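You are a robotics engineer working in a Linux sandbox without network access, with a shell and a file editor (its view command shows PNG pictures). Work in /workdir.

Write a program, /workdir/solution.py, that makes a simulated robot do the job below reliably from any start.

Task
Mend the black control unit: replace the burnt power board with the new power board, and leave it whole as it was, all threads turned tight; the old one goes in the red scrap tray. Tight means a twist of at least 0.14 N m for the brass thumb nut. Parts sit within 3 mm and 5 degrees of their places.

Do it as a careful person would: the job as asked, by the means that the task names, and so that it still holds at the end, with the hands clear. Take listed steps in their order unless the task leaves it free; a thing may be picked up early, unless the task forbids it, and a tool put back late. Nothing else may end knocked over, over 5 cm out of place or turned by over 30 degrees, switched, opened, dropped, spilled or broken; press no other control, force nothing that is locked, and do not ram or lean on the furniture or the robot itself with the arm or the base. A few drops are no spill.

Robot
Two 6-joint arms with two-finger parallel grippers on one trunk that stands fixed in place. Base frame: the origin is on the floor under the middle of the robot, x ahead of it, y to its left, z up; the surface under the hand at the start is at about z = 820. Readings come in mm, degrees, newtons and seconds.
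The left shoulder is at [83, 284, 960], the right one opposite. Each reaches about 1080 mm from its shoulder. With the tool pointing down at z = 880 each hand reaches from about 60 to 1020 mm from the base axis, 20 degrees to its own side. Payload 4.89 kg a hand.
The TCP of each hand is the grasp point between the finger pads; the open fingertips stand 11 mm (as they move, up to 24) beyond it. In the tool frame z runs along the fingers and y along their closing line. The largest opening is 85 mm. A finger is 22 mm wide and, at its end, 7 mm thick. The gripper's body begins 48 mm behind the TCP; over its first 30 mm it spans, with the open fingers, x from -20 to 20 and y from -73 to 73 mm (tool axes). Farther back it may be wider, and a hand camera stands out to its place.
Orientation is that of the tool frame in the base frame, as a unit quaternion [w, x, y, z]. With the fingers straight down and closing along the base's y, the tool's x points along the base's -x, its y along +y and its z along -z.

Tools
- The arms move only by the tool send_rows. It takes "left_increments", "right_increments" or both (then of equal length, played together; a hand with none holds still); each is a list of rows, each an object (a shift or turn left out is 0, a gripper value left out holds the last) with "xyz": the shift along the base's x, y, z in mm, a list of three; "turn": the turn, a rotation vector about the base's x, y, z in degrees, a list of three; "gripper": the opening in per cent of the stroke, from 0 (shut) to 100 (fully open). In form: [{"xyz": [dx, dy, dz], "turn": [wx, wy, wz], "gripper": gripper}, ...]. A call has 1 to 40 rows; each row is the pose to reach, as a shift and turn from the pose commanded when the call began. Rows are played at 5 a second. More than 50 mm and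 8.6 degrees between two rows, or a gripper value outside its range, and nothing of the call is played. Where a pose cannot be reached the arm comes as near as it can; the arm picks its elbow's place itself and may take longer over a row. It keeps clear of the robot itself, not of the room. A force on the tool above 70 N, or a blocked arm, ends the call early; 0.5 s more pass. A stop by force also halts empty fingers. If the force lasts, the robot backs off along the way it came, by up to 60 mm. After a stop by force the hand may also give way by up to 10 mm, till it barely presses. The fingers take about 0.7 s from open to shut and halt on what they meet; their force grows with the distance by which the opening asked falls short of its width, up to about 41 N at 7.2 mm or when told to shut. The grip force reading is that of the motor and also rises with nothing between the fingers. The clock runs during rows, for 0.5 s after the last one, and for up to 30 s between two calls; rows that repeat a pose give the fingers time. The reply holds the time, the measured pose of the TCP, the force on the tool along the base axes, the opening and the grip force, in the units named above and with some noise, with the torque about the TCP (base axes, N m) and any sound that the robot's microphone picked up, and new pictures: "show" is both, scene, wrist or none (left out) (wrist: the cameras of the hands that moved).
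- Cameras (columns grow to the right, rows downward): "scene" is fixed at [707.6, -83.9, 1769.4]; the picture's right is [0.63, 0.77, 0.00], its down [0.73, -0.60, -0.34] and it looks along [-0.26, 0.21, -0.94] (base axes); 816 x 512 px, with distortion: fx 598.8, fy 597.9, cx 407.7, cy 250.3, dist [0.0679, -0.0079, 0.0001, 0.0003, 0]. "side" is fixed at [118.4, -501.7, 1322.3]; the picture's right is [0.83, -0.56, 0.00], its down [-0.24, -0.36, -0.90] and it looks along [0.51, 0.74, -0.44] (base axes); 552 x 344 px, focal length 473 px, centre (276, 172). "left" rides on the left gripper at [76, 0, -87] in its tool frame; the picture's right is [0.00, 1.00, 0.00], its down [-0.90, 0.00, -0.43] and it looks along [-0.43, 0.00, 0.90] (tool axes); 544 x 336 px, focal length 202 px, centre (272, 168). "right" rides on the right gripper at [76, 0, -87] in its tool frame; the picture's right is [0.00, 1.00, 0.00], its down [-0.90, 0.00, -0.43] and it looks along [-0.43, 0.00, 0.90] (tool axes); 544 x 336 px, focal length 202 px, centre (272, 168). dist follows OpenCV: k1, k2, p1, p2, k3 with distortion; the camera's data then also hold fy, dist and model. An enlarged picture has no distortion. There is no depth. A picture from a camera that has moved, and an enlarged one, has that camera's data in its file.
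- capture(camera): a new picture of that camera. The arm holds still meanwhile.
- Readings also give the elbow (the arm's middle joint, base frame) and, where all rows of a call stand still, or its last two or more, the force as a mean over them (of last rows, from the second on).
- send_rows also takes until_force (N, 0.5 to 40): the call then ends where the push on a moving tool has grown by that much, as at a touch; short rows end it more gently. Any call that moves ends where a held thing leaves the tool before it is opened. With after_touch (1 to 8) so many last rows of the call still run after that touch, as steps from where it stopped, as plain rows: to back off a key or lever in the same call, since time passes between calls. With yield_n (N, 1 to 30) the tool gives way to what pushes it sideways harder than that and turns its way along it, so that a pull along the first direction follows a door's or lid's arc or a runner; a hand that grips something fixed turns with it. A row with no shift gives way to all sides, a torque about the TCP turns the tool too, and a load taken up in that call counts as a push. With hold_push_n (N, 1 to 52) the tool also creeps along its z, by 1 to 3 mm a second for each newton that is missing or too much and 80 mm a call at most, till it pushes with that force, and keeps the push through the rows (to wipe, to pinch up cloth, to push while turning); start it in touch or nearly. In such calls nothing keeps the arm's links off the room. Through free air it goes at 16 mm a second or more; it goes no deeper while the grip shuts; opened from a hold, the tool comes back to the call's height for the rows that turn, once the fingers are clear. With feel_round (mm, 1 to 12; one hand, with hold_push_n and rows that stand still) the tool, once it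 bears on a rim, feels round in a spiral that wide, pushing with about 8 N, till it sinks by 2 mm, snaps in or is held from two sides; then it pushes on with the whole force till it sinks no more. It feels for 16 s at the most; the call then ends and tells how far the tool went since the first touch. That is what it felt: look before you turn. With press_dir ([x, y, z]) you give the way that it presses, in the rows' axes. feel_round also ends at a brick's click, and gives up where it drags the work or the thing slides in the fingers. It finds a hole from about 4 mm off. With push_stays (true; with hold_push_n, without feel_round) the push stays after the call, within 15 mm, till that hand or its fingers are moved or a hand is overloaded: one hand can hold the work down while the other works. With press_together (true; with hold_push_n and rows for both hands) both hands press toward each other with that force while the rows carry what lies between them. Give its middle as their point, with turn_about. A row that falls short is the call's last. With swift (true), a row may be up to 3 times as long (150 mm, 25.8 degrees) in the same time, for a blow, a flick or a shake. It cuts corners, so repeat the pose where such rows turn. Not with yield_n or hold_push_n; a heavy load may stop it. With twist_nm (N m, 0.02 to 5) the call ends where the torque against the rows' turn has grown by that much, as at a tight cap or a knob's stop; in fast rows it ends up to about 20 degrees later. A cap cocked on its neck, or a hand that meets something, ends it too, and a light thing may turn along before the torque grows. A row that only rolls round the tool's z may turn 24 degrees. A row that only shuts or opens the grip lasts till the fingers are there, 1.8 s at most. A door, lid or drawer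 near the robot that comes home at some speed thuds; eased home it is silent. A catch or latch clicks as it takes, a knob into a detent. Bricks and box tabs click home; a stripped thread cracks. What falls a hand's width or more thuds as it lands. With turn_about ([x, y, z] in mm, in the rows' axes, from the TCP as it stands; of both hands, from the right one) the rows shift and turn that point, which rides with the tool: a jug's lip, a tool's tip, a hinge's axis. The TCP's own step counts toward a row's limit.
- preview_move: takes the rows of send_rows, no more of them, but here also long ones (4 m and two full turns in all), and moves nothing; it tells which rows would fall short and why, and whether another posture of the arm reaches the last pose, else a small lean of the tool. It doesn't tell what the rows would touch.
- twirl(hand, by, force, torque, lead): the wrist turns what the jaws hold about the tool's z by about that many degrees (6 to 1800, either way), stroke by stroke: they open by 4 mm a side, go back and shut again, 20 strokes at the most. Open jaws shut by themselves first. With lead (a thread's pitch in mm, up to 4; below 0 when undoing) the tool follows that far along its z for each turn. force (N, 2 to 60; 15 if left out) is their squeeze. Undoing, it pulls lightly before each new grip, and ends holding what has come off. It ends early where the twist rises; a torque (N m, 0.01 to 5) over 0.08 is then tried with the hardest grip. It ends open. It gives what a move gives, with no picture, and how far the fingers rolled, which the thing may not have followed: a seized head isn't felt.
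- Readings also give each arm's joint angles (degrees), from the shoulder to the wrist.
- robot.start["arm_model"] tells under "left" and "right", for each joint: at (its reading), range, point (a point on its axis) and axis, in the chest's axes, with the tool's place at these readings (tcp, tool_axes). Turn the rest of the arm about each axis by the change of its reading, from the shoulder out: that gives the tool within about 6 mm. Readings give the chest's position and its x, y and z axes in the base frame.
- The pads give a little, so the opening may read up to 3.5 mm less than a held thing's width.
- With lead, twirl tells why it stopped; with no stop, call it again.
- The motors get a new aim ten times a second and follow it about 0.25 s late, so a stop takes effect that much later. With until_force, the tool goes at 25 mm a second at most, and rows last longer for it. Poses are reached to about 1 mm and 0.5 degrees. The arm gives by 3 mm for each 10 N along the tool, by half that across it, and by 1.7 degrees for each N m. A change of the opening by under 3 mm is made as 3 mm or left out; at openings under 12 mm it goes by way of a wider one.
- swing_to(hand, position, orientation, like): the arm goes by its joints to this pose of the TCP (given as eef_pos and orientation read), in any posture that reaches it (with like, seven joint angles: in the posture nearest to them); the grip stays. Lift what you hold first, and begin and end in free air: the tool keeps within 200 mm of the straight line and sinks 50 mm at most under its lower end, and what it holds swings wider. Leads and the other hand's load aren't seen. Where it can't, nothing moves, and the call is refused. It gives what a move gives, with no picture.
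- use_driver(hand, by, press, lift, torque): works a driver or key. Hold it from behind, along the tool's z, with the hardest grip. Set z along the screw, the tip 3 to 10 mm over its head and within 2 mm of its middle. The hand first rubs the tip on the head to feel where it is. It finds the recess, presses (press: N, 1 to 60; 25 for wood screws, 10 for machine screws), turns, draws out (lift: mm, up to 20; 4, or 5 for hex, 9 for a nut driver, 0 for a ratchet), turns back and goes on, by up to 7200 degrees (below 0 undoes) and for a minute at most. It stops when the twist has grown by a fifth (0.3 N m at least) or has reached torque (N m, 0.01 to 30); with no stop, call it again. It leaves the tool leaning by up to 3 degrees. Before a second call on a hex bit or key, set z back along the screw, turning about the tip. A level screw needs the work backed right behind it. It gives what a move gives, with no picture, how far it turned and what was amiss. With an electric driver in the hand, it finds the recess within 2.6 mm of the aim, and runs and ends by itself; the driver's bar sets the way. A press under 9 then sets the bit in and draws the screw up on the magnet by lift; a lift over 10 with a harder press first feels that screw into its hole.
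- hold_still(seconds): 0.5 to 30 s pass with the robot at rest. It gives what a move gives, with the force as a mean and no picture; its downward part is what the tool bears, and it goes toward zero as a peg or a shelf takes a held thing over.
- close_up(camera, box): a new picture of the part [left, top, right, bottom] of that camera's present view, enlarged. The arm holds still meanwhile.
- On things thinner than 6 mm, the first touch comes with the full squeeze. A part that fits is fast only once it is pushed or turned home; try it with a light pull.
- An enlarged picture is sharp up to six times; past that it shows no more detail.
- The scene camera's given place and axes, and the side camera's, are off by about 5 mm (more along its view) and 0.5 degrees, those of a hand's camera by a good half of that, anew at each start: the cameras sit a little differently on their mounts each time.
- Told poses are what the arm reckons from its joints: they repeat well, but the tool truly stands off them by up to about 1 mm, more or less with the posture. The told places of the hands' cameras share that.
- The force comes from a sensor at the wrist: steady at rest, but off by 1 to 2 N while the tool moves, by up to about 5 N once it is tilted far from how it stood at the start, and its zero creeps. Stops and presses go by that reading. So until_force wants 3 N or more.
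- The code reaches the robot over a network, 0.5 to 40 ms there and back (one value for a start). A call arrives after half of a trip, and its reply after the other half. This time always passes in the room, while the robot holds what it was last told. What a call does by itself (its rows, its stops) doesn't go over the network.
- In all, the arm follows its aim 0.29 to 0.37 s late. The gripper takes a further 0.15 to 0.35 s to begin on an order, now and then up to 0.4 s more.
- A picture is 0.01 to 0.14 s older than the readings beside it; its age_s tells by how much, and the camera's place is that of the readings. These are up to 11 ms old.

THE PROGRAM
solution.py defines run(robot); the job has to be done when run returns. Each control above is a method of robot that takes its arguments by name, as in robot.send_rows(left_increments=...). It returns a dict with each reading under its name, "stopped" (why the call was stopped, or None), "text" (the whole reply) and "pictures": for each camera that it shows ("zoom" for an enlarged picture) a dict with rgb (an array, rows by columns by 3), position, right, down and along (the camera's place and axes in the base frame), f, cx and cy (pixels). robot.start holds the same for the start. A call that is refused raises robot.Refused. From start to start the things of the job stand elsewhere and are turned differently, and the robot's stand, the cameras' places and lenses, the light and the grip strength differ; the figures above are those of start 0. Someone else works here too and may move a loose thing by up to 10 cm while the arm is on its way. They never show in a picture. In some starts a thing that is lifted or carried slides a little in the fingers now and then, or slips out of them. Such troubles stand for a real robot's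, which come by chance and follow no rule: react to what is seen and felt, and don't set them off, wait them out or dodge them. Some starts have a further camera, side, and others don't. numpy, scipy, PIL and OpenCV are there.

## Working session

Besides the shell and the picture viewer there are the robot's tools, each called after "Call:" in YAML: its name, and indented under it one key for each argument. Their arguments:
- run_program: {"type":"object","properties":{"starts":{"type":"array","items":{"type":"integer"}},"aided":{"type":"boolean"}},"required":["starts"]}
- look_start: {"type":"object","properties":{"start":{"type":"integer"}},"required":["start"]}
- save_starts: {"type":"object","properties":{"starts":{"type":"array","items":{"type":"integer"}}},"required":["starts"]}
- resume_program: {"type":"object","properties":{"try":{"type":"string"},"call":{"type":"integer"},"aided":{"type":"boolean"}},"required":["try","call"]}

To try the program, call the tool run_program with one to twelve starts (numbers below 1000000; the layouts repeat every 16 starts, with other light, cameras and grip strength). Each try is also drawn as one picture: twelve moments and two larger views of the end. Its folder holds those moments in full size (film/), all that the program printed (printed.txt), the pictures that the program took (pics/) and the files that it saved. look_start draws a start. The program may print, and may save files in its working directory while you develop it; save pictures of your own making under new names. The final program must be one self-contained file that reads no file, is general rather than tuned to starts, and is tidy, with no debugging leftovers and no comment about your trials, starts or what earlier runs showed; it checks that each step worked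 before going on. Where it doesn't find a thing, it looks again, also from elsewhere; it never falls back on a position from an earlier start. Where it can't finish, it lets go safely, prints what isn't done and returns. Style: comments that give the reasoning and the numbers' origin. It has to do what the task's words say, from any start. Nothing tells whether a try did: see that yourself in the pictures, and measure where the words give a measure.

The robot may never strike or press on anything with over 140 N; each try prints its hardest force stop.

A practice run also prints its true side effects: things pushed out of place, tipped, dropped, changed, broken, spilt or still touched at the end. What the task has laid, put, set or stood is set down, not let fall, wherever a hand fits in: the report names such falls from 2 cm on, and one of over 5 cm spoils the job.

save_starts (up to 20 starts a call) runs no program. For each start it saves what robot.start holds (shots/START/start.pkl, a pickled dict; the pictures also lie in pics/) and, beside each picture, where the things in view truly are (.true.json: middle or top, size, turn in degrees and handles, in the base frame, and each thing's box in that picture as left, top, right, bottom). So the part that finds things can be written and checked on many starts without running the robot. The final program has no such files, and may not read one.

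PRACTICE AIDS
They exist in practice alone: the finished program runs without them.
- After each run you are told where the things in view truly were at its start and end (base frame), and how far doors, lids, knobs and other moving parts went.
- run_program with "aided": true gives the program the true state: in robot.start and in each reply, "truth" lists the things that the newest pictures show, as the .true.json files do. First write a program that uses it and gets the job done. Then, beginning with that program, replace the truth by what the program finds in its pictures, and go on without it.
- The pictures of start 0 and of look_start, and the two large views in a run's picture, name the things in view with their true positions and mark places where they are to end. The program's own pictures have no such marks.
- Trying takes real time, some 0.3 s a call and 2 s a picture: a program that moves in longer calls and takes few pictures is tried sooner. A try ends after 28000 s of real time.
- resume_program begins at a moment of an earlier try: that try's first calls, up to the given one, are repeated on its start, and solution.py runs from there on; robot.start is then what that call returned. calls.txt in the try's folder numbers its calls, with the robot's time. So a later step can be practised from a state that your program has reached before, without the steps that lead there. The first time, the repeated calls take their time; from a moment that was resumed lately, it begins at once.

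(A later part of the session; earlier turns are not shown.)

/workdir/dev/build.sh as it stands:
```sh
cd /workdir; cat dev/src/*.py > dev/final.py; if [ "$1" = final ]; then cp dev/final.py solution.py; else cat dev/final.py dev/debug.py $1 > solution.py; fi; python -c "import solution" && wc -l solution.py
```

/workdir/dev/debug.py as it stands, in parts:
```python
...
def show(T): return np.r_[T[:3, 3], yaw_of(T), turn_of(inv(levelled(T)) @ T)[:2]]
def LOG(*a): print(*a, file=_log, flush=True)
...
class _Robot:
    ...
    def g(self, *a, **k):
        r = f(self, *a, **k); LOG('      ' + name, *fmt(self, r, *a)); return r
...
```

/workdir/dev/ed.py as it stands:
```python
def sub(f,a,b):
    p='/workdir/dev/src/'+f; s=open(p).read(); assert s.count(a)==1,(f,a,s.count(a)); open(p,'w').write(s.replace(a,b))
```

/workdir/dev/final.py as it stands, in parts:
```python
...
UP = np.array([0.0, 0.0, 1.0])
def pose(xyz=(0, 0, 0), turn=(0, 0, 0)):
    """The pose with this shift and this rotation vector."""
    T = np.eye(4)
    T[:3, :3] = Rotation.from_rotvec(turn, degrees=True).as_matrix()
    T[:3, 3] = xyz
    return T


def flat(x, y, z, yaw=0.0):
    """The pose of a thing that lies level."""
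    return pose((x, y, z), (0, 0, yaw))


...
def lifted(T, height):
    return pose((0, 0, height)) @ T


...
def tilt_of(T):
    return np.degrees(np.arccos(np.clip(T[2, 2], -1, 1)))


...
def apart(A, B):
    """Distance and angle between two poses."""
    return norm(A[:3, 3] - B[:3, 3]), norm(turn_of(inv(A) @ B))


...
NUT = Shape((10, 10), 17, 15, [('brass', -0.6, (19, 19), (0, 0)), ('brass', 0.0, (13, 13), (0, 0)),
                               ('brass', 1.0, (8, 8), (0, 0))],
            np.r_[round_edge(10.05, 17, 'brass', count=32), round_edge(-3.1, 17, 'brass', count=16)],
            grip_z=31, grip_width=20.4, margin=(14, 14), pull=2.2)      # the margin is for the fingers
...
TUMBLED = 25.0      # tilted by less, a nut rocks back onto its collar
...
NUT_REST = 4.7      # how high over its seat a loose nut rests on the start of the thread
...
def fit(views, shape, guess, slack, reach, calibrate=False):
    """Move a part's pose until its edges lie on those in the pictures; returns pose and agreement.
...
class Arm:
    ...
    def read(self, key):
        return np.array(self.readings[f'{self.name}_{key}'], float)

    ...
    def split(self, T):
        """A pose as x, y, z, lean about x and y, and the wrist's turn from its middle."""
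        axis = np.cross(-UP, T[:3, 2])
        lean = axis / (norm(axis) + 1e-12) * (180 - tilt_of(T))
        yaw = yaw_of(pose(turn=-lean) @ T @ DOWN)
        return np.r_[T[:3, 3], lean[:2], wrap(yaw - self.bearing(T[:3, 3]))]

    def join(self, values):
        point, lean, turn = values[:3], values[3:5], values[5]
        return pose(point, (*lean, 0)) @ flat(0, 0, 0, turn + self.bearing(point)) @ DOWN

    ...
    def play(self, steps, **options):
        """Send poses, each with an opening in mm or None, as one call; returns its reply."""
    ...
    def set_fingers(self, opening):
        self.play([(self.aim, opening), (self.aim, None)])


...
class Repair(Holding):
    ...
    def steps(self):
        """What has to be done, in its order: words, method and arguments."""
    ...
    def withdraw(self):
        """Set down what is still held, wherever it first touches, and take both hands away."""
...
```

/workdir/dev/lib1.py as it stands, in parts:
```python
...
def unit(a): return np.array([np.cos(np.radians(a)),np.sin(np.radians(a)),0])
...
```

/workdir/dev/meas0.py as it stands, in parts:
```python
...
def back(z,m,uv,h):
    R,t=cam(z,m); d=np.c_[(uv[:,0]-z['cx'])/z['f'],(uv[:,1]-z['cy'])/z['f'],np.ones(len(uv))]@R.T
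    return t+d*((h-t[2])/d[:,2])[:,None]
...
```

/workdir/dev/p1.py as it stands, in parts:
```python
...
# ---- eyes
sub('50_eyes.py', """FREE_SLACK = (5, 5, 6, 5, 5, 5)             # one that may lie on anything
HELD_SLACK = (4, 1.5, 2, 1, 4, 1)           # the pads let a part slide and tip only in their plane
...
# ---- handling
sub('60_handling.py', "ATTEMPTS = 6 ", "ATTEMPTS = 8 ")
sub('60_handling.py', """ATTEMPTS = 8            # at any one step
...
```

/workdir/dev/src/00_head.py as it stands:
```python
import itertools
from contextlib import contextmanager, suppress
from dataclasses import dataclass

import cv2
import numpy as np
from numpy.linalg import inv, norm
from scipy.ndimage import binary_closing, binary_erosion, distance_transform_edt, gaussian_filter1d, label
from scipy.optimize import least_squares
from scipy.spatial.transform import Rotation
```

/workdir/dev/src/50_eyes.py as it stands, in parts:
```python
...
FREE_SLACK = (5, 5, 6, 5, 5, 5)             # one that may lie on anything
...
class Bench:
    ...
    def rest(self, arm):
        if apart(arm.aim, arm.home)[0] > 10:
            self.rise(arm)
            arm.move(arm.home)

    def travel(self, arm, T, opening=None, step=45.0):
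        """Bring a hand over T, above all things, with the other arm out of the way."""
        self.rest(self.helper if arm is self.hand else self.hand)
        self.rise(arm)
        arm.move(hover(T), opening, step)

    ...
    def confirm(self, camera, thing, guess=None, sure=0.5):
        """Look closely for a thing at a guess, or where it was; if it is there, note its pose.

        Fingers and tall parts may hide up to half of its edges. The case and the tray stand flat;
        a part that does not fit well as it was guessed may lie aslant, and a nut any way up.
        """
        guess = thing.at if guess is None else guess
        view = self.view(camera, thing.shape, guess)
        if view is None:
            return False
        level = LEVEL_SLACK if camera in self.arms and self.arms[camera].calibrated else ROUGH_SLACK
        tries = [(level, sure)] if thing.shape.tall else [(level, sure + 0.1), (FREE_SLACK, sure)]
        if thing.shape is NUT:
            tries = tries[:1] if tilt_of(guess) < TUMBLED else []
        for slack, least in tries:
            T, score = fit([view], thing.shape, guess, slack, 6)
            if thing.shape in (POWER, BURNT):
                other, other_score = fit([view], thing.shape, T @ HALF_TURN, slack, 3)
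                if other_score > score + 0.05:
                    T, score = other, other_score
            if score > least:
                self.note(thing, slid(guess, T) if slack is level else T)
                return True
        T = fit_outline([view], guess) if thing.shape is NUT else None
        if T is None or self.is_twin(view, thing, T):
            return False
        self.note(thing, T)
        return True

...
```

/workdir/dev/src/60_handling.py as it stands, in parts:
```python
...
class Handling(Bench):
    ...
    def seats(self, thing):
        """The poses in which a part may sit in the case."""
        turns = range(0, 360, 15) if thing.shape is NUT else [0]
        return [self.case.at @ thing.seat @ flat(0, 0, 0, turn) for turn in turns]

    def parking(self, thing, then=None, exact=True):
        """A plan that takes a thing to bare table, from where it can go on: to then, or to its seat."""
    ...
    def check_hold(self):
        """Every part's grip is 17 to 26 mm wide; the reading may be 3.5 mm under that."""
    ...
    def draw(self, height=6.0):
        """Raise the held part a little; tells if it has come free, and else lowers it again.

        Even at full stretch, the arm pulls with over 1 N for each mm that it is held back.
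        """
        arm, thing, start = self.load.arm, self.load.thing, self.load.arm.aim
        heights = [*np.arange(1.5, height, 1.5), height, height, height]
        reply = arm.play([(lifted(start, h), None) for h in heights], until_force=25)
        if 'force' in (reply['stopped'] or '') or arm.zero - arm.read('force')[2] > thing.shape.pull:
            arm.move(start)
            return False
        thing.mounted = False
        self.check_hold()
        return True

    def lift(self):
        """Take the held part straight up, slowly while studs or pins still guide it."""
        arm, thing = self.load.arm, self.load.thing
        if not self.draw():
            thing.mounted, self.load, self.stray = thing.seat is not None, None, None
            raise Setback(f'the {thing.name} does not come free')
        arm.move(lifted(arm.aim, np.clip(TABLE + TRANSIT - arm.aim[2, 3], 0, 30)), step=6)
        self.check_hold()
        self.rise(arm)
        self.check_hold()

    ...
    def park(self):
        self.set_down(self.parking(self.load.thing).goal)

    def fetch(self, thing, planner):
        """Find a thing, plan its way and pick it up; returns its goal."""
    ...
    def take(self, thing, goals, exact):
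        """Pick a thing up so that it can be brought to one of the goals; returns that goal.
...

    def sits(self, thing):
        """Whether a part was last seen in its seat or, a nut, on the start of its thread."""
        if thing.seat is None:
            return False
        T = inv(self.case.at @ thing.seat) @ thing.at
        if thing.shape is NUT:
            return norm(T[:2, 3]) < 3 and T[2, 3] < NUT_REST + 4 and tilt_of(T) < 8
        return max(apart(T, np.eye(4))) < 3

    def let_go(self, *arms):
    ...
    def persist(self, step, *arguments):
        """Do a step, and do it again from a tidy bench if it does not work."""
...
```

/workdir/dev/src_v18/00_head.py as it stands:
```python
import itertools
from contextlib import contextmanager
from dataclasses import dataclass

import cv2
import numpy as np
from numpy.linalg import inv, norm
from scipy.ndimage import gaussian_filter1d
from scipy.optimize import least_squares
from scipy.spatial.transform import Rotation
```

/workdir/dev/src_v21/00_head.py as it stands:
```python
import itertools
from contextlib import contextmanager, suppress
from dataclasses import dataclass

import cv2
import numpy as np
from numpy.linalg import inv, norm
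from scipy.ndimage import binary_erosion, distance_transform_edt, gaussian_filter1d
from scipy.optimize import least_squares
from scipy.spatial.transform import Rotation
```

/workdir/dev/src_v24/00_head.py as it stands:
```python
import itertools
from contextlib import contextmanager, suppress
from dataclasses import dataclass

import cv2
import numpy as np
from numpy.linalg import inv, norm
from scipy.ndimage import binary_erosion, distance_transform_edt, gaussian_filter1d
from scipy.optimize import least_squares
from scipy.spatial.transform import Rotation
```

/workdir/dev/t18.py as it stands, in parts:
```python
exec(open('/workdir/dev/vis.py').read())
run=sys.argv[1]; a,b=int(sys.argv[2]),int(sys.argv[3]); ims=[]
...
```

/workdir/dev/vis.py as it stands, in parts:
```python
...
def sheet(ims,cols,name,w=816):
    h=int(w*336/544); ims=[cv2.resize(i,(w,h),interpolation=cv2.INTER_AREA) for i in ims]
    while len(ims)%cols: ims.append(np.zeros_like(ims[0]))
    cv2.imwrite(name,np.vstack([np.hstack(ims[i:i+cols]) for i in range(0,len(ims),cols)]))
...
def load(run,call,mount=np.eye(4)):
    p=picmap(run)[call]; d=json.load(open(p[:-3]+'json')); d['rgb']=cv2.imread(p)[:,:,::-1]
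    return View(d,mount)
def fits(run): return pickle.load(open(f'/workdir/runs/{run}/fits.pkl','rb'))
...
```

View /workdir/dev/a.png

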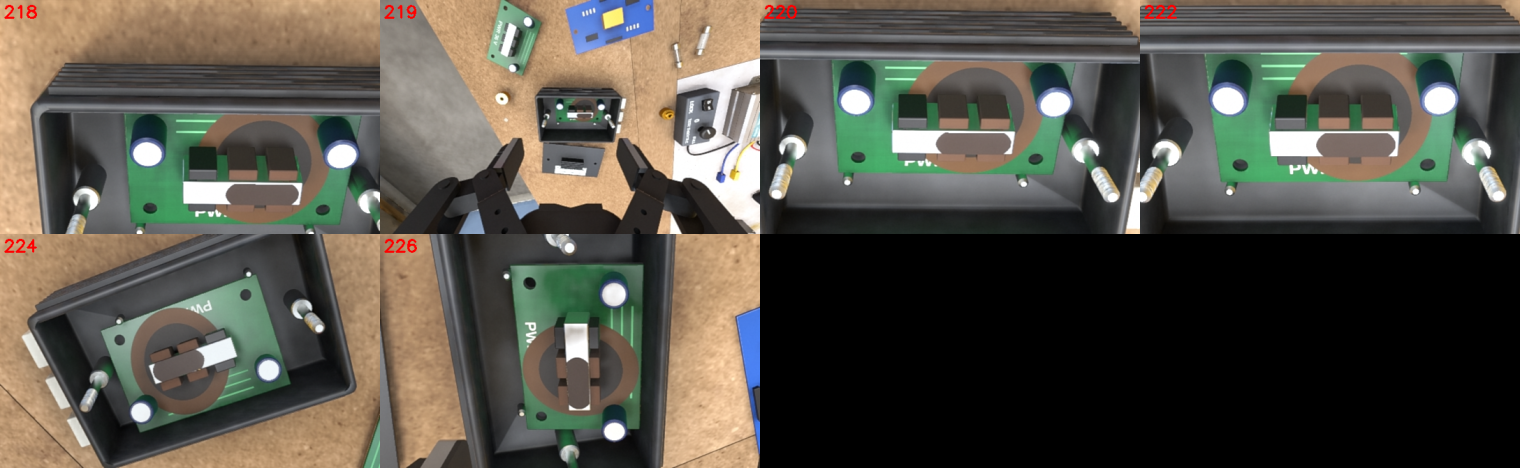

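```bash
cd /workdir/dev; python - <<'E'
from ed import sub
sub('60_handling.py','''        Even at full stretch, the arm pulls with over 1 N for each mm that it is held back.
        """
        arm, thing, start = self.load.arm, self.load.thing, self.load.arm.aim
        heights = [*np.arange(1.5, height, 1.5), height, height, height]
        reply = arm.play([(lifted(start, h), None) for h in heights], until_force=25)
''','''        Even at full stretch, the arm pulls with over 1 N for each mm that it is held back.
        A board that lies aslant is tipped up to 6 degrees further, which frees it if it is wedged.
        """
        arm, thing, start = self.load.arm, self.load.thing, self.load.arm.aim
        middle, slant = thing.at[:3, 3], np.cross(UP, thing.at[:3, 2]) * (thing.shape is not NUT)
        slant *= 6 / max(norm(slant), 0.2)
        shares = [*np.arange(1.5, height, 1.5) / height, 1, 1, 1]
        reply = arm.play([(pose(middle + UP * height * s, slant * s) @ pose(-middle) @ start, None)
                          for s in shares], until_force=25)
''')
sub('60_handling.py','''            thing.mounted, self.load, self.stray = thing.seat is not None, None, None
''','''            thing.mounted = self.sits(thing, 6)     # then its thread or plug holds it
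            self.load, self.stray = None, None if thing.mounted else thing
''')
sub('60_handling.py','''    def sits(self, thing):
''','''    def sits(self, thing, within=3.0):
''')
sub('60_handling.py','''            return norm(T[:2, 3]) < 3 and T[2, 3] < NUT_REST + 4 and tilt_of(T) < 8
        return max(apart(T, np.eye(4))) < 3
''','''            return norm(T[:2, 3]) < within and T[2, 3] < NUT_REST + 4 and tilt_of(T) < TUMBLED
        return max(apart(T, np.eye(4))) < within
''')
sub('50_eyes.py','''            T, score = fit([view], thing.shape, guess, slack, 6)
''','''            T, score = fit([view], thing.shape, guess, slack, 6)
            if slack is FREE_SLACK and score < 0.7 and tilt_of(inv(guess) @ T) > 4:     # it may slant yet more
                T, score = max((T, score), fit([view], thing.shape, T, slack, 6), key=lambda found: found[1])
''')
E
cat > x4.py <<'E'

# ---- board dropping drill ----
def _truth(robot, thing):
    key = {'lid': 'lid', 'logic board': 'logic', 'burnt power board': 'burnt', 'new power board': 'new power'}[thing.name]
    return [(t['centre'], t['yaw'], t['tilt']) for t in robot.capture(camera='scene')['truth'] if key in t['name']]
def _run(robot):
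    rep = Repair(robot); rng = np.random.default_rng(int(np.asarray(robot.start['pictures']['scene']['rgb']).sum()))
    for s in rep.steps()[:7]: rep.persist(*s[1:])
    hand = rep.hand
    for k, thing in enumerate([rep.burnt] * 3 + [rep.new, rep.logic, rep.lid, rep.logic, rep.lid]):
        try:
            rep.persist(rep.find_case)
            if rep.burnt.mounted and thing is not rep.burnt: rep.persist(rep.scrap)
            rep.persist(lambda: rep.take(thing, rep.seats(thing), True))
            off = (rng.normal() * 4, rng.choice([-1, 1]) * rng.uniform(8, 22)) if k < 2 else rng.normal(size=2) * 25
            rep.travel(hand, rep.case.at @ flat(*off, 0, rng.normal() * 8) @ rep.load.grip)
            hand.set_fingers(40); hand.set_fingers(0); hand.set_fingers(0)
            try: rep.check_hold()
            except Setback: pass
            rep.rest(hand); LOG('DROP', _n['call'], thing.name, off, 'TRUTH', _truth(robot, thing))
            rep.persist(rep.recover)
            rep.rest(hand); LOG('AFTER', _n['call'], show(thing.at), thing.mounted, 'TRUTH', _truth(robot, thing))
            if thing.mounted and thing is not rep.burnt: rep.persist(lambda: (rep.fetch(thing, lambda: rep.parking(thing)), rep.park()))
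        except Setback as e:
            print('failed', e); break
    rep.withdraw()
ATTEMPTS = 3
E
cd ..; sh dev/build.sh dev/x4.py
```

```text
1865 solution.py
```

Call:
run_program:
  starts: [63,50,54]
  aided: true

```text
start 63: the program ran to its end; ended at 911 s after 595 calls; force stops 0; side effects: none; picture: runs/026_start63/film.png
truly, at the start (base frame, mm): control unit case middle [704.0, -73.0, 850.0], turned 28.0 degrees; new power board middle [558.0, -24.0, 831.0], turned -88.0 degrees; control unit lid middle [699.0, -76.0, 870.0], turned 28.0 degrees; brass thumb nut middle [653.0, -101.0, 875.0], turned 28.0 degrees; brass thumb nut middle [745.0, -51.0, 875.0], turned 28.0 degrees; ctl scrap top [467.0, 73.0, 824.0], turned -150.0 degrees; red scrap tray middle [467.0, 73.0, 831.0], turned -150.0 degrees; steel parts dish middle [643.0, 219.0, 841.0], turned -45.0 degrees; clear glass fuse middle [787.0, 82.0, 825.0], turned -33.0 degrees; smoky glass fuse middle [805.0, 115.0, 825.0], turned -59.0 degrees; soft paint brush middle [785.0, 290.0, 828.0], turned -37.0 degrees; power lock switch middle [866.0, 44.0, 853.0], turned to -13.0 degrees (shut -13.0, open 13.0); throttle knob middle [900.0, 9.0, 860.0], turned to 0.0 degrees (shut 0.0, open 230.0); test throttle box middle [887.0, 18.0, 834.0], turned -45.0 degrees
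truly, at the end (base frame, mm): control unit case middle [703.0, -71.0, 850.0], turned 27.0 degrees; new power board middle [697.0, -73.0, 838.0], turned 29.0 degrees; control unit lid middle [760.0, -203.0, 829.0], turned 15.0 degrees; blue logic board middle [670.0, 70.0, 827.0], turned 45.0 degrees; brass thumb nut middle [581.0, -125.0, 828.0], turned -13.0 degrees; brass thumb nut middle [803.0, -3.0, 828.0], turned 5.0 degrees; burnt power board middle [869.0, -93.0, 831.0], turned 30.0 degrees; ctl scrap top [467.0, 73.0, 824.0], turned -150.0 degrees
truly, parts that move: power lock switch turns from -13 (shut) to 13 (open) degrees: -13 at the start, -13 to -13 on the way, -13 at the end; throttle knob turns from 0 (shut) to 230 (open) degrees: 0 at the start, 0 to 0 on the way, 0 at the end
Trying again: something was in the way of the fingers at the burnt power board.
Trying again: the new power board is nowhere to be seen.
Trying again: the new power board is nowhere to be seen.
failed the new power board is nowhere to be seen

start 50: the program ran to its end; ended at 669 s after 585 calls; force stops 0; side effects: none; picture: runs/026_start50/film.png
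truly, at the start (base frame, mm): control unit case middle [562.0, -63.0, 850.0], turned 23.0 degrees; new power board middle [420.0, -5.0, 831.0], turned -144.0 degrees; control unit lid middle [556.0, -65.0, 870.0], turned 23.0 degrees; brass thumb nut middle [509.0, -85.0, 875.0], turned 23.0 degrees; brass thumb nut middle [604.0, -45.0, 875.0], turned 23.0 degrees; ctl scrap top [502.0, 99.0, 824.0], turned -45.0 degrees; steel parts dish middle [608.0, 184.0, 841.0], turned -45.0 degrees; red scrap tray middle [502.0, 99.0, 831.0], turned -45.0 degrees; soft paint brush middle [749.0, 255.0, 828.0], turned -37.0 degrees; clear glass fuse middle [751.0, 47.0, 825.0], turned -33.0 degrees; smoky glass fuse middle [770.0, 79.0, 825.0], turned -59.0 degrees; throttle knob middle [865.0, -26.0, 860.0], turned to 0.0 degrees (shut 0.0, open 230.0); power lock switch middle [830.0, 9.0, 853.0], turned to -13.0 degrees (shut -13.0, open 13.0); test throttle box middle [852.0, -17.0, 834.0], turned -45.0 degrees
truly, at the end (base frame, mm): control unit case middle [563.0, -62.0, 850.0], turned 23.0 degrees; new power board middle [420.0, -5.0, 831.0], turned -144.0 degrees; control unit lid middle [751.0, -150.0, 829.0], turned 15.0 degrees; blue logic board middle [715.0, -23.0, 827.0], turned -30.0 degrees; brass thumb nut middle [653.0, -255.0, 828.0], turned -93.0 degrees; brass thumb nut middle [664.0, 84.0, 828.0], turned -17.0 degrees; burnt power board middle [546.0, -66.0, 854.0], turned 2.0 degrees; ctl scrap top [502.0, 99.0, 824.0], turned -45.0 degrees
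truly, parts that move: throttle knob turns from 0 (shut) to 230 (open) degrees: 0 at the start, 0 to 0 on the way, 0 at the end; power lock switch turns from -13 (shut) to 13 (open) degrees: -13 at the start, -13 to -13 on the way, -13 at the end
Trying again: the burnt power board is nowhere to be seen.
Trying again: the burnt power board is nowhere to be seen.
failed the burnt power board is nowhere to be seen

start 54: the program ran to its end; ended at 699 s after 528 calls; force stops 0; side effects: none; picture: runs/026_start54/film.png
truly, at the start (base frame, mm): control unit case middle [667.0, -107.0, 850.0], turned -60.0 degrees; new power board middle [437.0, -26.0, 831.0], turned 98.0 degrees; control unit lid middle [663.0, -102.0, 870.0], turned -60.0 degrees; brass thumb nut middle [637.0, -57.0, 875.0], turned -60.0 degrees; brass thumb nut middle [690.0, -147.0, 875.0], turned -60.0 degrees; ctl scrap top [509.0, 76.0, 824.0], turned -52.0 degrees; steel parts dish middle [608.0, 184.0, 841.0], turned -45.0 degrees; red scrap tray middle [509.0, 76.0, 831.0], turned -52.0 degrees; soft paint brush middle [750.0, 255.0, 828.0], turned -37.0 degrees; clear glass fuse middle [751.0, 46.0, 825.0], turned -33.0 degrees; smoky glass fuse middle [770.0, 79.0, 825.0], turned -59.0 degrees; wash bowl middle [788.0, 392.0, 854.0], turned -45.0 degrees; power lock switch middle [830.0, 8.0, 853.0], turned to -13.0 degrees (shut -13.0, open 13.0); lab beaker middle [898.0, 233.0, 867.0], turned -45.0 degrees; throttle knob middle [865.0, -26.0, 860.0], turned to 0.0 degrees (shut 0.0, open 230.0); test throttle box middle [852.0, -18.0, 834.0], turned -45.0 degrees
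truly, at the end (base frame, mm): control unit case middle [666.0, -107.0, 850.0], turned -59.0 degrees; new power board middle [437.0, -26.0, 831.0], turned 98.0 degrees; control unit lid middle [730.0, -258.0, 829.0], turned -60.0 degrees; blue logic board middle [558.0, -156.0, 827.0], turned -60.0 degrees; brass thumb nut middle [595.0, 18.0, 828.0], turned 103.0 degrees; brass thumb nut middle [804.0, -162.0, 828.0], turned -112.0 degrees; burnt power board middle [654.0, -109.0, 837.0], turned -59.0 degrees; ctl scrap top [509.0, 76.0, 824.0], turned -52.0 degrees
truly, parts that move: power lock switch turns from -13 (shut) to 13 (open) degrees: -13 at the start, -13 to -13 on the way, -13 at the end; throttle knob turns from 0 (shut) to 230 (open) degrees: 0 at the start, 0 to 0 on the way, 0 at the end
Trying again: the burnt power board is nowhere to be seen.
Trying again: the burnt power board is nowhere to be seen.
failed the burnt power board is nowhere to be seen
```

```bash
cd /workdir; for s in 63 50 54; do echo == $s; grep -E "DROP|AFTER|SETBACK|  locate" runs/026_start$s/log.txt | grep -v "fit " | tr -s ' ' | cut -c1-150 | head -24; done; cat > dev/t19.py <<'E'
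exec(open('/workdir/dev/vis.py').read())
ims=[]
for run in ('026_start63','026_start50','026_start54'):
    c0=[int(l.split()[1]) for l in open(f'/workdir/runs/{run}/log.txt') if l.startswith('DROP')][-1]; seen=[]
    for f in fits(run):
        c=f['calls'][0]
        if c>c0 and len(seen)<4:
            v=load(run,c)
            if v.told[2,3]<1250 and all(norm(v.told[:3,3]-q)>30 for q in seen):
                seen.append(v.told[:3,3]); im=v.rgb[:,:,::-1].astype(np.uint8).copy(); cv2.putText(im,'%d q%.2f'%(c,max(g['q'] for g in fits(run) if g['calls'][0]==c)),(5,25),0,.8,(0,0,255),2); ims.append(im)
sheet(ims,4,'/workdir/dev/a.png',w=380)
E
python dev/t19.py
```

```text
== 63
SETBACK 196 the burnt power board is not in the fingers
DROP 197 burnt power board (1.8291259026186275, np.float64(-9.141646990762663)) TRUTH [([693.0, -75.0, 840.0], 25.0, 9)]
 locate burnt power board [693.63 -76.45 830.46 24.63 -9.2 -0.15] sits False
SETBACK 216 something was in the way of the fingers at the burnt power board
 locate burnt power board [691.78 -73.62 830.32 24.03 -9.19 -0.25] sits False
AFTER 256 [870.94 -95.53 820. 14.85 0. 0. ] False TRUTH [([871.0, -95.0, 831.0], 15.0, 0)]
SETBACK 275 the burnt power board is not in the fingers
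DROP 276 burnt power board (-5.391316737062564, np.float64(-14.89882171413074)) TRUTH [([702.0, -77.0, 841.0], 27.0, 13)]
 locate burnt power board [702.68 -79.77 831.03 27.24 -12.67 -0.14] sits False
AFTER 318 [868.38 -92.08 820. 14.96 0. 0. ] False TRUTH [([868.0, -92.0, 831.0], 15.0, 0)]
SETBACK 335 the burnt power board is not in the fingers
DROP 336 burnt power board [-13.16 -20.76] TRUTH [([699.0, -99.0, 883.0], 28.0, 10)]
 locate burnt power board [697.03 -99.04 872.79 27.35 5.38 8.74] sits False
AFTER 377 [868.9 -92.99 820. 29.76 0. 0. ] False TRUTH [([869.0, -93.0, 831.0], 30.0, 0)]
SETBACK 398 the new power board is not in the fingers
DROP 399 new power board [ 0.72 15.42] TRUTH [([697.0, -73.0, 838.0], 29.0, 139)]
SETBACK 465 the new power board is nowhere to be seen
SETBACK 530 the new power board is nowhere to be seen
SETBACK 595 the new power board is nowhere to be seen
== 50
SETBACK 197 the burnt power board is not in the fingers
DROP 198 burnt power board (1.3103459132096649, np.float64(12.188234900276207)) TRUTH [([546.0, -66.0, 854.0], 2.0, 53)]
SETBACK 328 the burnt power board is nowhere to be seen
SETBACK 456 the burnt power board is nowhere to be seen
SETBACK 585 the burnt power board is nowhere to be seen
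== 54
SETBACK 202 the burnt power board is not in the fingers
DROP 203 burnt power board (-4.091107541536777, np.float64(14.776696138155286)) TRUTH [([654.0, -109.0, 837.0], -59.0, 166)]
SETBACK 312 the burnt power board is nowhere to be seen
SETBACK 419 the burnt power board is nowhere to be seen
SETBACK 528 the burnt power board is nowhere to be seen
```

View /workdir/dev/a.png

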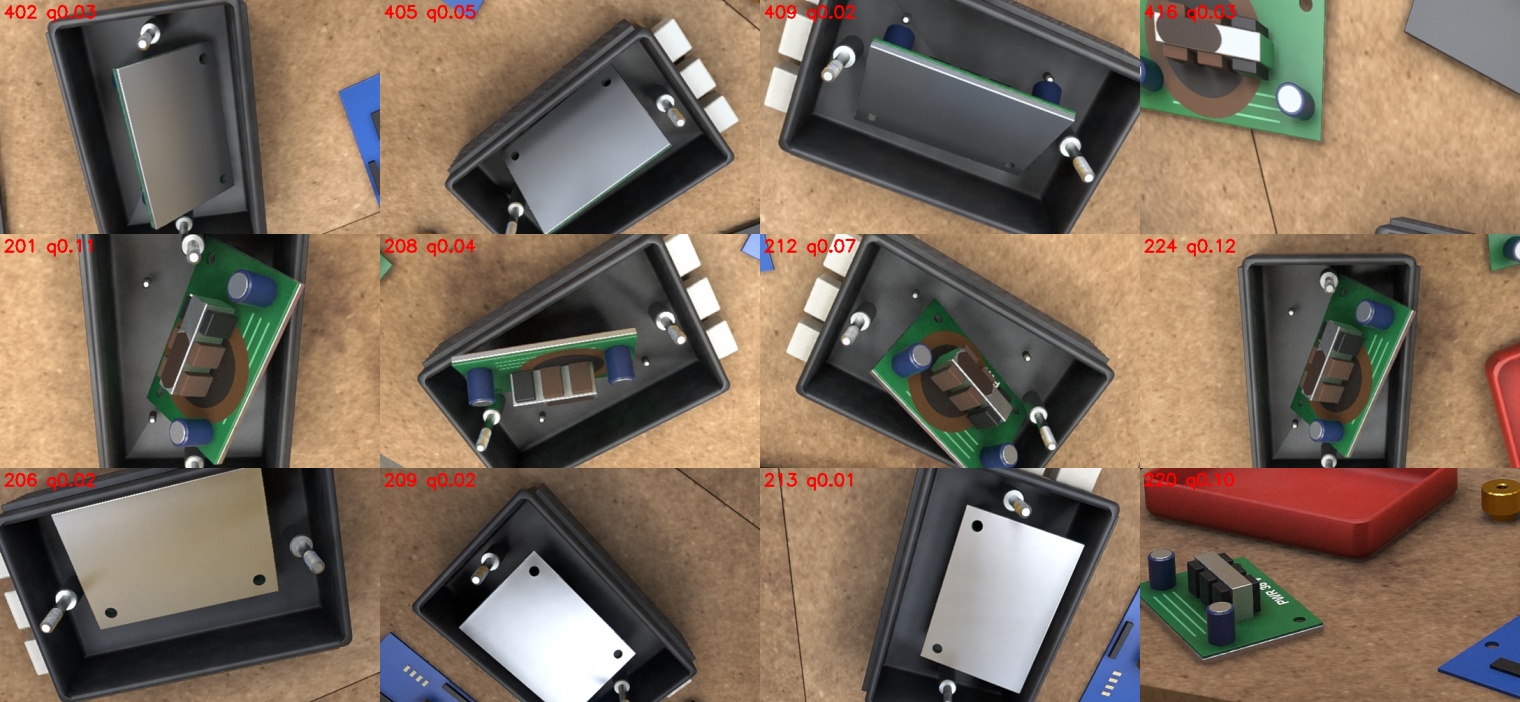

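```bash
cd /workdir/dev; python - <<'E'
s=open('src/00_head.py').read()
doc='''"""Replace the burnt power board of the black control unit.

The unit is a stack on two threaded studs: power board, logic board, lid and two brass
thumb nuts. The right hand takes it apart, laying each part on bare table, puts the burnt
board in the red tray, and builds it up again on the new board. The left hand holds the
light case down while the nuts are turned and the logic board is drawn.

A part is looked at from close by before it is taken and after it is put down, every move
into contact ends by touch, and a step that has not worked is tried again after whatever
fell has been found and laid flat.
"""

'''
open('src/00_head.py','w').write(doc+s)
E
cd ..; sh dev/build.sh final; python -m pyflakes solution.py 2>&1 | head; awk 'length>112{print FILENAME":"FNR": "length}' dev/src/*.py; python - <<'E'
import re,collections
s=open('/workdir/solution.py').read()
names=set(re.findall(r'def (\w+)',s))|set(re.findall(r'^([A-Z_]+)\b',s,re.M))|set(re.findall(r'self\.(\w+) =',s))
print([n for n in names if len(re.findall(r'\b'+n+r'\b',s))<2])
E
sh dev/build.sh
```

```text
1788 solution.py
python3.13: No module named pyflakes
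dev/src/30_vision.py:229: 116
dev/src/50_eyes.py:136: 114
dev/src/50_eyes.py:177: 114
dev/src/65_holding.py:33: 113
dev/src/65_holding.py:45: 113
[]
1850 solution.py
```

Call:
run_program:
  starts: [105,101,111,100,99,108,103,106]

```text
start 105: the program ran to its end; ended at 792 s after 417 calls; force stops 0; side effects: none; picture: runs/027_start105/film.png
truly, at the start (base frame, mm): control unit case middle [747.0, -153.0, 850.0], turned -106.0 degrees; new power board middle [646.0, -1.0, 831.0], turned 38.0 degrees; control unit lid middle [749.0, -147.0, 870.0], turned -106.0 degrees; brass thumb nut middle [764.0, -97.0, 875.0], turned -106.0 degrees; brass thumb nut middle [735.0, -197.0, 875.0], turned -106.0 degrees; ctl scrap top [735.0, 141.0, 824.0], turned -96.0 degrees; red scrap tray middle [735.0, 141.0, 831.0], turned -96.0 degrees
truly, at the end (base frame, mm): control unit case middle [746.0, -151.0, 850.0], turned -106.0 degrees; new power board middle [748.0, -145.0, 835.0], turned -106.0 degrees; control unit lid middle [749.0, -145.0, 870.0], turned -106.0 degrees; brass thumb nut middle [762.0, -95.0, 875.0], turned 113.0 degrees; brass thumb nut middle [733.0, -195.0, 875.0], turned 132.0 degrees; burnt power board middle [734.0, 140.0, 835.0], turned -79.0 degrees; ctl scrap top [735.0, 141.0, 824.0], turned -96.0 degrees
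truly, parts that move: power lock switch turns from -13 (shut) to 13 (open) degrees: -13 at the start, -13 to -13 on the way, -13 at the end; throttle knob turns from 0 (shut) to 230 (open) degrees: 0 at the start, 0 to 0 on the way, 0 at the end

start 101: the program ran to its end; ended at 808 s after 423 calls; force stops 0; side effects: none; picture: runs/027_start101/film.png
truly, at the start (base frame, mm): control unit case middle [579.0, -96.0, 850.0], turned -7.0 degrees; new power board middle [703.0, -21.0, 831.0], turned -77.0 degrees; control unit lid middle [572.0, -95.0, 870.0], turned -7.0 degrees; brass thumb nut middle [521.0, -89.0, 875.0], turned -7.0 degrees; brass thumb nut middle [624.0, -101.0, 875.0], turned -7.0 degrees; ctl scrap top [413.0, 5.0, 824.0], turned -45.0 degrees; steel parts dish middle [608.0, 184.0, 841.0], turned -45.0 degrees; red scrap tray middle [413.0, 5.0, 831.0], turned -45.0 degrees; soft paint brush middle [749.0, 255.0, 828.0], turned -37.0 degrees; clear glass fuse middle [751.0, 47.0, 825.0], turned -33.0 degrees; smoky glass fuse middle [770.0, 79.0, 825.0], turned -59.0 degrees; wash bowl middle [788.0, 393.0, 854.0], turned -45.0 degrees; power lock switch middle [830.0, 9.0, 853.0], turned to -13.0 degrees (shut -13.0, open 13.0)
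truly, at the end (base frame, mm): control unit case middle [580.0, -96.0, 850.0], turned -8.0 degrees; new power board middle [574.0, -94.0, 835.0], turned -8.0 degrees; control unit lid middle [574.0, -95.0, 870.0], turned -8.0 degrees; brass thumb nut middle [523.0, -88.0, 875.0], turned -103.0 degrees; brass thumb nut middle [625.0, -103.0, 875.0], turned -80.0 degrees; burnt power board middle [412.0, 7.0, 835.0], turned -27.0 degrees; ctl scrap top [413.0, 5.0, 824.0], turned -45.0 degrees
truly, parts that move: power lock switch turns from -13 (shut) to 13 (open) degrees: -13 at the start, -13 to -13 on the way, -13 at the end; throttle knob turns from 0 (shut) to 230 (open) degrees: 0 at the start, 0 to 0 on the way, 0 at the end

start 111: the program ran to its end; ended at 833 s after 404 calls; force stops 0; side effects: none; picture: runs/027_start111/film.png
truly, at the start (base frame, mm): control unit case middle [705.0, -73.0, 850.0], turned 28.0 degrees; new power board middle [558.0, -24.0, 831.0], turned -88.0 degrees; control unit lid middle [699.0, -76.0, 870.0], turned 28.0 degrees; brass thumb nut middle [653.0, -100.0, 875.0], turned 28.0 degrees; brass thumb nut middle [745.0, -51.0, 875.0], turned 28.0 degrees; ctl scrap top [467.0, 74.0, 824.0], turned -150.0 degrees; steel parts dish middle [643.0, 219.0, 841.0], turned -45.0 degrees; red scrap tray middle [467.0, 74.0, 831.0], turned -150.0 degrees; soft paint brush middle [785.0, 290.0, 828.0], turned -37.0 degrees; clear glass fuse middle [787.0, 82.0, 825.0], turned -33.0 degrees; smoky glass fuse middle [805.0, 115.0, 825.0], turned -59.0 degrees; wash bowl middle [824.0, 428.0, 854.0], turned -45.0 degrees
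truly, at the end (base frame, mm): control unit case middle [706.0, -74.0, 850.0], turned 28.0 degrees; new power board middle [699.0, -77.0, 835.0], turned 28.0 degrees; control unit lid middle [701.0, -77.0, 870.0], turned 27.0 degrees; brass thumb nut middle [654.0, -101.0, 875.0], turned -80.0 degrees; brass thumb nut middle [747.0, -53.0, 875.0], turned -73.0 degrees; burnt power board middle [466.0, 72.0, 835.0], turned 48.0 degrees; ctl scrap top [467.0, 74.0, 824.0], turned -150.0 degrees
truly, parts that move: power lock switch turns from -13 (shut) to 13 (open) degrees: -13 at the start, -13 to -13 on the way, -13 at the end; throttle knob turns from 0 (shut) to 230 (open) degrees: 0 at the start, 0 to 0 on the way, 0 at the end

start 100: the program ran to its end; ended at 809 s after 409 calls; force stops 0; side effects: none; picture: runs/027_start100/film.png
truly, at the start (base frame, mm): control unit case middle [595.0, -73.0, 850.0], turned -20.0 degrees; new power board middle [421.0, 6.0, 831.0], turned -145.0 degrees; control unit lid middle [589.0, -71.0, 870.0], turned -20.0 degrees; brass thumb nut middle [540.0, -54.0, 875.0], turned -20.0 degrees; brass thumb nut middle [638.0, -89.0, 875.0], turned -20.0 degrees; ctl scrap top [502.0, 99.0, 824.0], turned -45.0 degrees; steel parts dish middle [608.0, 184.0, 841.0], turned -45.0 degrees; red scrap tray middle [502.0, 99.0, 831.0], turned -45.0 degrees; soft paint brush middle [750.0, 255.0, 828.0], turned -37.0 degrees; wash bowl middle [788.0, 392.0, 854.0], turned -45.0 degrees; smoky glass fuse middle [770.0, 79.0, 825.0], turned -59.0 degrees; clear glass fuse middle [751.0, 46.0, 825.0], turned -33.0 degrees; lab beaker middle [898.0, 233.0, 867.0], turned -45.0 degrees; power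 lock switch middle [830.0, 8.0, 853.0], turned to -13.0 degrees (shut -13.0, open 13.0); scrubbing brush middle [923.0, 336.0, 837.0], turned -25.0 degrees
truly, at the end (base frame, mm): control unit case middle [594.0, -76.0, 850.0], turned -23.0 degrees; new power board middle [589.0, -73.0, 835.0], turned -24.0 degrees; control unit lid middle [589.0, -74.0, 870.0], turned -24.0 degrees; brass thumb nut middle [541.0, -53.0, 875.0], turned -136.0 degrees; brass thumb nut middle [636.0, -94.0, 875.0], turned -98.0 degrees; burnt power board middle [501.0, 100.0, 835.0], turned -27.0 degrees; ctl scrap top [502.0, 99.0, 824.0], turned -45.0 degrees
truly, parts that move: power lock switch turns from -13 (shut) to 13 (open) degrees: -13 at the start, -13 to -13 on the way, -13 at the end; throttle knob turns from 0 (shut) to 230 (open) degrees: 0 at the start, 0 to 0 on the way, 0 at the end

start 99: the program ran to its end; ended at 910 s after 465 calls; force stops 0; side effects: none; picture: runs/027_start99/film.png
truly, at the start (base frame, mm): control unit case middle [833.0, -84.0, 850.0], turned -65.0 degrees; new power board middle [786.0, 139.0, 831.0], turned -116.0 degrees; control unit lid middle [830.0, -78.0, 870.0], turned -65.0 degrees; brass thumb nut middle [808.0, -31.0, 875.0], turned -65.0 degrees; brass thumb nut middle [852.0, -125.0, 875.0], turned -65.0 degrees; ctl scrap top [900.0, 89.0, 824.0], turned -92.0 degrees
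truly, at the end (base frame, mm): control unit case middle [828.0, -84.0, 850.0], turned -67.0 degrees; new power board middle [826.0, -78.0, 835.0], turned -67.0 degrees; control unit lid middle [825.0, -78.0, 870.0], turned -67.0 degrees; brass thumb nut middle [805.0, -30.0, 875.0], turned -119.0 degrees; brass thumb nut middle [846.0, -126.0, 875.0], turned -168.0 degrees; burnt power board middle [901.0, 88.0, 835.0], turned -74.0 degrees; ctl scrap top [900.0, 89.0, 824.0], turned -92.0 degrees
truly, parts that move: power lock switch turns from -13 (shut) to 13 (open) degrees: -13 at the start, -13 to -13 on the way, -13 at the end; throttle knob turns from 0 (shut) to 230 (open) degrees: 0 at the start, 0 to 0 on the way, 0 at the end

start 108: the program ran to its end; ended at 990 s after 493 calls; force stops 0; side effects: none; picture: runs/027_start108/film.png
truly, at the start (base frame, mm): control unit case middle [905.0, -175.0, 850.0], turned -63.0 degrees; new power board middle [960.0, -21.0, 831.0], turned 6.0 degrees; control unit lid middle [902.0, -169.0, 870.0], turned -63.0 degrees; brass thumb nut middle [878.0, -123.0, 875.0], turned -63.0 degrees; brass thumb nut middle [926.0, -215.0, 875.0], turned -63.0 degrees; ctl scrap top [897.0, 141.0, 824.0], turned 81.0 degrees
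truly, at the end (base frame, mm): control unit case middle [872.0, -182.0, 850.0], turned -75.0 degrees; new power board middle [870.0, -177.0, 835.0], turned -75.0 degrees; control unit lid middle [871.0, -176.0, 870.0], turned -75.0 degrees; brass thumb nut middle [857.0, -126.0, 875.0], turned -98.0 degrees; brass thumb nut middle [884.0, -226.0, 875.0], turned 172.0 degrees; burnt power board middle [899.0, 138.0, 835.0], turned -117.0 degrees; ctl scrap top [897.0, 141.0, 824.0], turned 81.0 degrees
truly, parts that move: throttle knob turns from 0 (shut) to 230 (open) degrees: 0 at the start, 0 to 0 on the way, 0 at the end; power lock switch turns from -13 (shut) to 13 (open) degrees: -13 at the start, -13 to -13 on the way, -13 at the end

start 103: the program ran to its end; ended at 928 s after 505 calls; force stops 0; side effects: none; picture: runs/027_start103/film.png
truly, at the start (base frame, mm): control unit case middle [694.0, -164.0, 850.0], turned -108.0 degrees; new power board middle [598.0, -33.0, 831.0], turned -126.0 degrees; control unit lid middle [696.0, -158.0, 870.0], turned -108.0 degrees; brass thumb nut middle [711.0, -108.0, 875.0], turned -108.0 degrees; brass thumb nut middle [680.0, -207.0, 875.0], turned -108.0 degrees; ctl scrap top [482.0, 52.0, 824.0], turned -54.0 degrees; steel parts dish middle [608.0, 184.0, 841.0], turned -45.0 degrees; red scrap tray middle [482.0, 52.0, 831.0], turned -54.0 degrees; clear glass fuse middle [751.0, 46.0, 825.0], turned -33.0 degrees; smoky glass fuse middle [770.0, 79.0, 825.0], turned -59.0 degrees; soft paint brush middle [750.0, 255.0, 828.0], turned -37.0 degrees; power lock switch middle [830.0, 8.0, 853.0], turned to -13.0 degrees (shut -13.0, open 13.0); wash bowl middle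 [788.0, 392.0, 854.0], turned -45.0 degrees; throttle knob middle [865.0, -26.0, 860.0], turned to 0.0 degrees (shut 0.0, open 230.0); test throttle box middle [852.0, -18.0, 834.0], turned -45.0 degrees; lab beaker middle [898.0, 233.0, 867.0], turned -45.0 degrees
truly, at the end (base frame, mm): control unit case middle [687.0, -162.0, 850.0], turned -111.0 degrees; new power board middle [690.0, -156.0, 835.0], turned -111.0 degrees; control unit lid middle [690.0, -156.0, 870.0], turned -111.0 degrees; brass thumb nut middle [708.0, -107.0, 875.0], turned 144.0 degrees; brass thumb nut middle [671.0, -204.0, 875.0], turned 177.0 degrees; burnt power board middle [482.0, 51.0, 835.0], turned -73.0 degrees; ctl scrap top [482.0, 52.0, 824.0], turned -54.0 degrees
truly, parts that move: power lock switch turns from -13 (shut) to 13 (open) degrees: -13 at the start, -13 to -13 on the way, -13 at the end; throttle knob turns from 0 (shut) to 230 (open) degrees: 0 at the start, 0 to 0 on the way, 0 at the end
Trying again: the lid does not lie in its place.
Trying again: the lid is not in the fingers.

start 106: the program ran to its end; ended at 787 s after 406 calls; force stops 0; side effects: none; picture: runs/027_start106/film.png
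truly, at the start (base frame, mm): control unit case middle [594.0, -71.0, 850.0], turned -16.0 degrees; new power board middle [446.0, -11.0, 831.0], turned 151.0 degrees; control unit lid middle [587.0, -69.0, 870.0], turned -16.0 degrees; brass thumb nut middle [537.0, -55.0, 875.0], turned -16.0 degrees; brass thumb nut middle [637.0, -84.0, 875.0], turned -16.0 degrees; ctl scrap top [502.0, 99.0, 824.0], turned -45.0 degrees; steel parts dish middle [608.0, 184.0, 841.0], turned -45.0 degrees; red scrap tray middle [502.0, 99.0, 831.0], turned -45.0 degrees; soft paint brush middle [749.0, 255.0, 828.0], turned -37.0 degrees; clear glass fuse middle [751.0, 47.0, 825.0], turned -33.0 degrees; smoky glass fuse middle [770.0, 79.0, 825.0], turned -59.0 degrees; power lock switch middle [830.0, 9.0, 853.0], turned to -13.0 degrees (shut -13.0, open 13.0); wash bowl middle [788.0, 393.0, 854.0], turned -45.0 degrees
truly, at the end (base frame, mm): control unit case middle [593.0, -75.0, 850.0], turned -17.0 degrees; new power board middle [587.0, -72.0, 835.0], turned -16.0 degrees; control unit lid middle [587.0, -73.0, 870.0], turned -17.0 degrees; brass thumb nut middle [537.0, -58.0, 875.0], turned -117.0 degrees; brass thumb nut middle [636.0, -88.0, 875.0], turned -80.0 degrees; burnt power board middle [501.0, 99.0, 835.0], turned -28.0 degrees; ctl scrap top [502.0, 99.0, 824.0], turned -45.0 degrees
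truly, parts that move: power lock switch turns from -13 (shut) to 13 (open) degrees: -13 at the start, -13 to -13 on the way, -13 at the end; throttle knob turns from 0 (shut) to 230 (open) degrees: 0 at the start, 0 to 0 on the way, 0 at the end
Trying again: the logic board did not come down on its place.
```

```bash
cd /workdir; cat > dev/sm.py <<'E'
import sys,glob,re
for d in sorted(glob.glob(f'/workdir/runs/{sys.argv[1]}_*')):
    L=open(d+'/log.txt').read().split('\n')
    tw=[l.split()[1]+'/'+l.split()[3] for l in L if l.startswith('      tighten')]
    snd=re.findall(r'heard: (\w+)','\n'.join(L)); lo=[l.split()[-1] for l in L if l.startswith('      lower')]
    F=max(max(abs(float(v)) for v in m.split()) for m in re.findall(r' F \[(.*?)\]','\n'.join(L)))
    print(d.split('_')[-1],'tw',*tw,'|',*snd,'| lower',*lo,'| Fmax',F,'| SB',*[l.split()[1] for l in L if l.startswith('SETBACK')])
E
python dev/sm.py 027
```

```text
start100 tw 0.27/14 0.24/2 | pop snap | lower 1.4 1.2 0.4 0.6 0.2 0.0 0.4 2.5 11.6 4.5 | Fmax 15.8 | SB
start101 tw 0.26/30 0.26/24 | pop snap | lower 0.8 1.3 5.2 0.7 0.3 -0.2 0.6 0.5 4.6 11.4 | Fmax 20.3 | SB
start103 tw 0.27/16 0.23/2 | pop snap | lower 1.1 0.6 -0.0 0.5 -0.0 0.1 0.7 2.5 -0.3 0.3 4.5 11.7 | Fmax 17.4 | SB 300 345
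start105 tw 0.27/2 0.28/16 | pop snap | lower 0.8 1.5 0.4 0.8 -0.0 0.1 0.7 0.5 4.8 4.6 | Fmax 17.5 | SB
start106 tw 0.24/10 0.23/2 | pop snap | lower 0.9 0.7 -0.0 41.8 0.3 0.1 -0.3 0.7 -0.1 11.5 4.7 | Fmax 16.2 | SB 172
start108 tw 0.24/18 0.27/2 | pop snap | lower 0.4 1.0 1.0 0.1 0.5 0.3 0.1 0.2 0.5 -0.1 4.5 4.6 | Fmax 16.3 | SB
start111 tw 0.28/2 0.25/6 | pop snap | lower 0.5 1.2 0.7 0.8 0.2 0.1 0.6 4.2 11.8 4.5 | Fmax 18.6 | SB
start99 tw 0.29/10 0.26/30 | pop snap | lower 0.8 0.8 -0.3 0.5 -0.1 0.1 8.9 32.5 16.2 4.7 4.5 | Fmax 16.2 | SB
```

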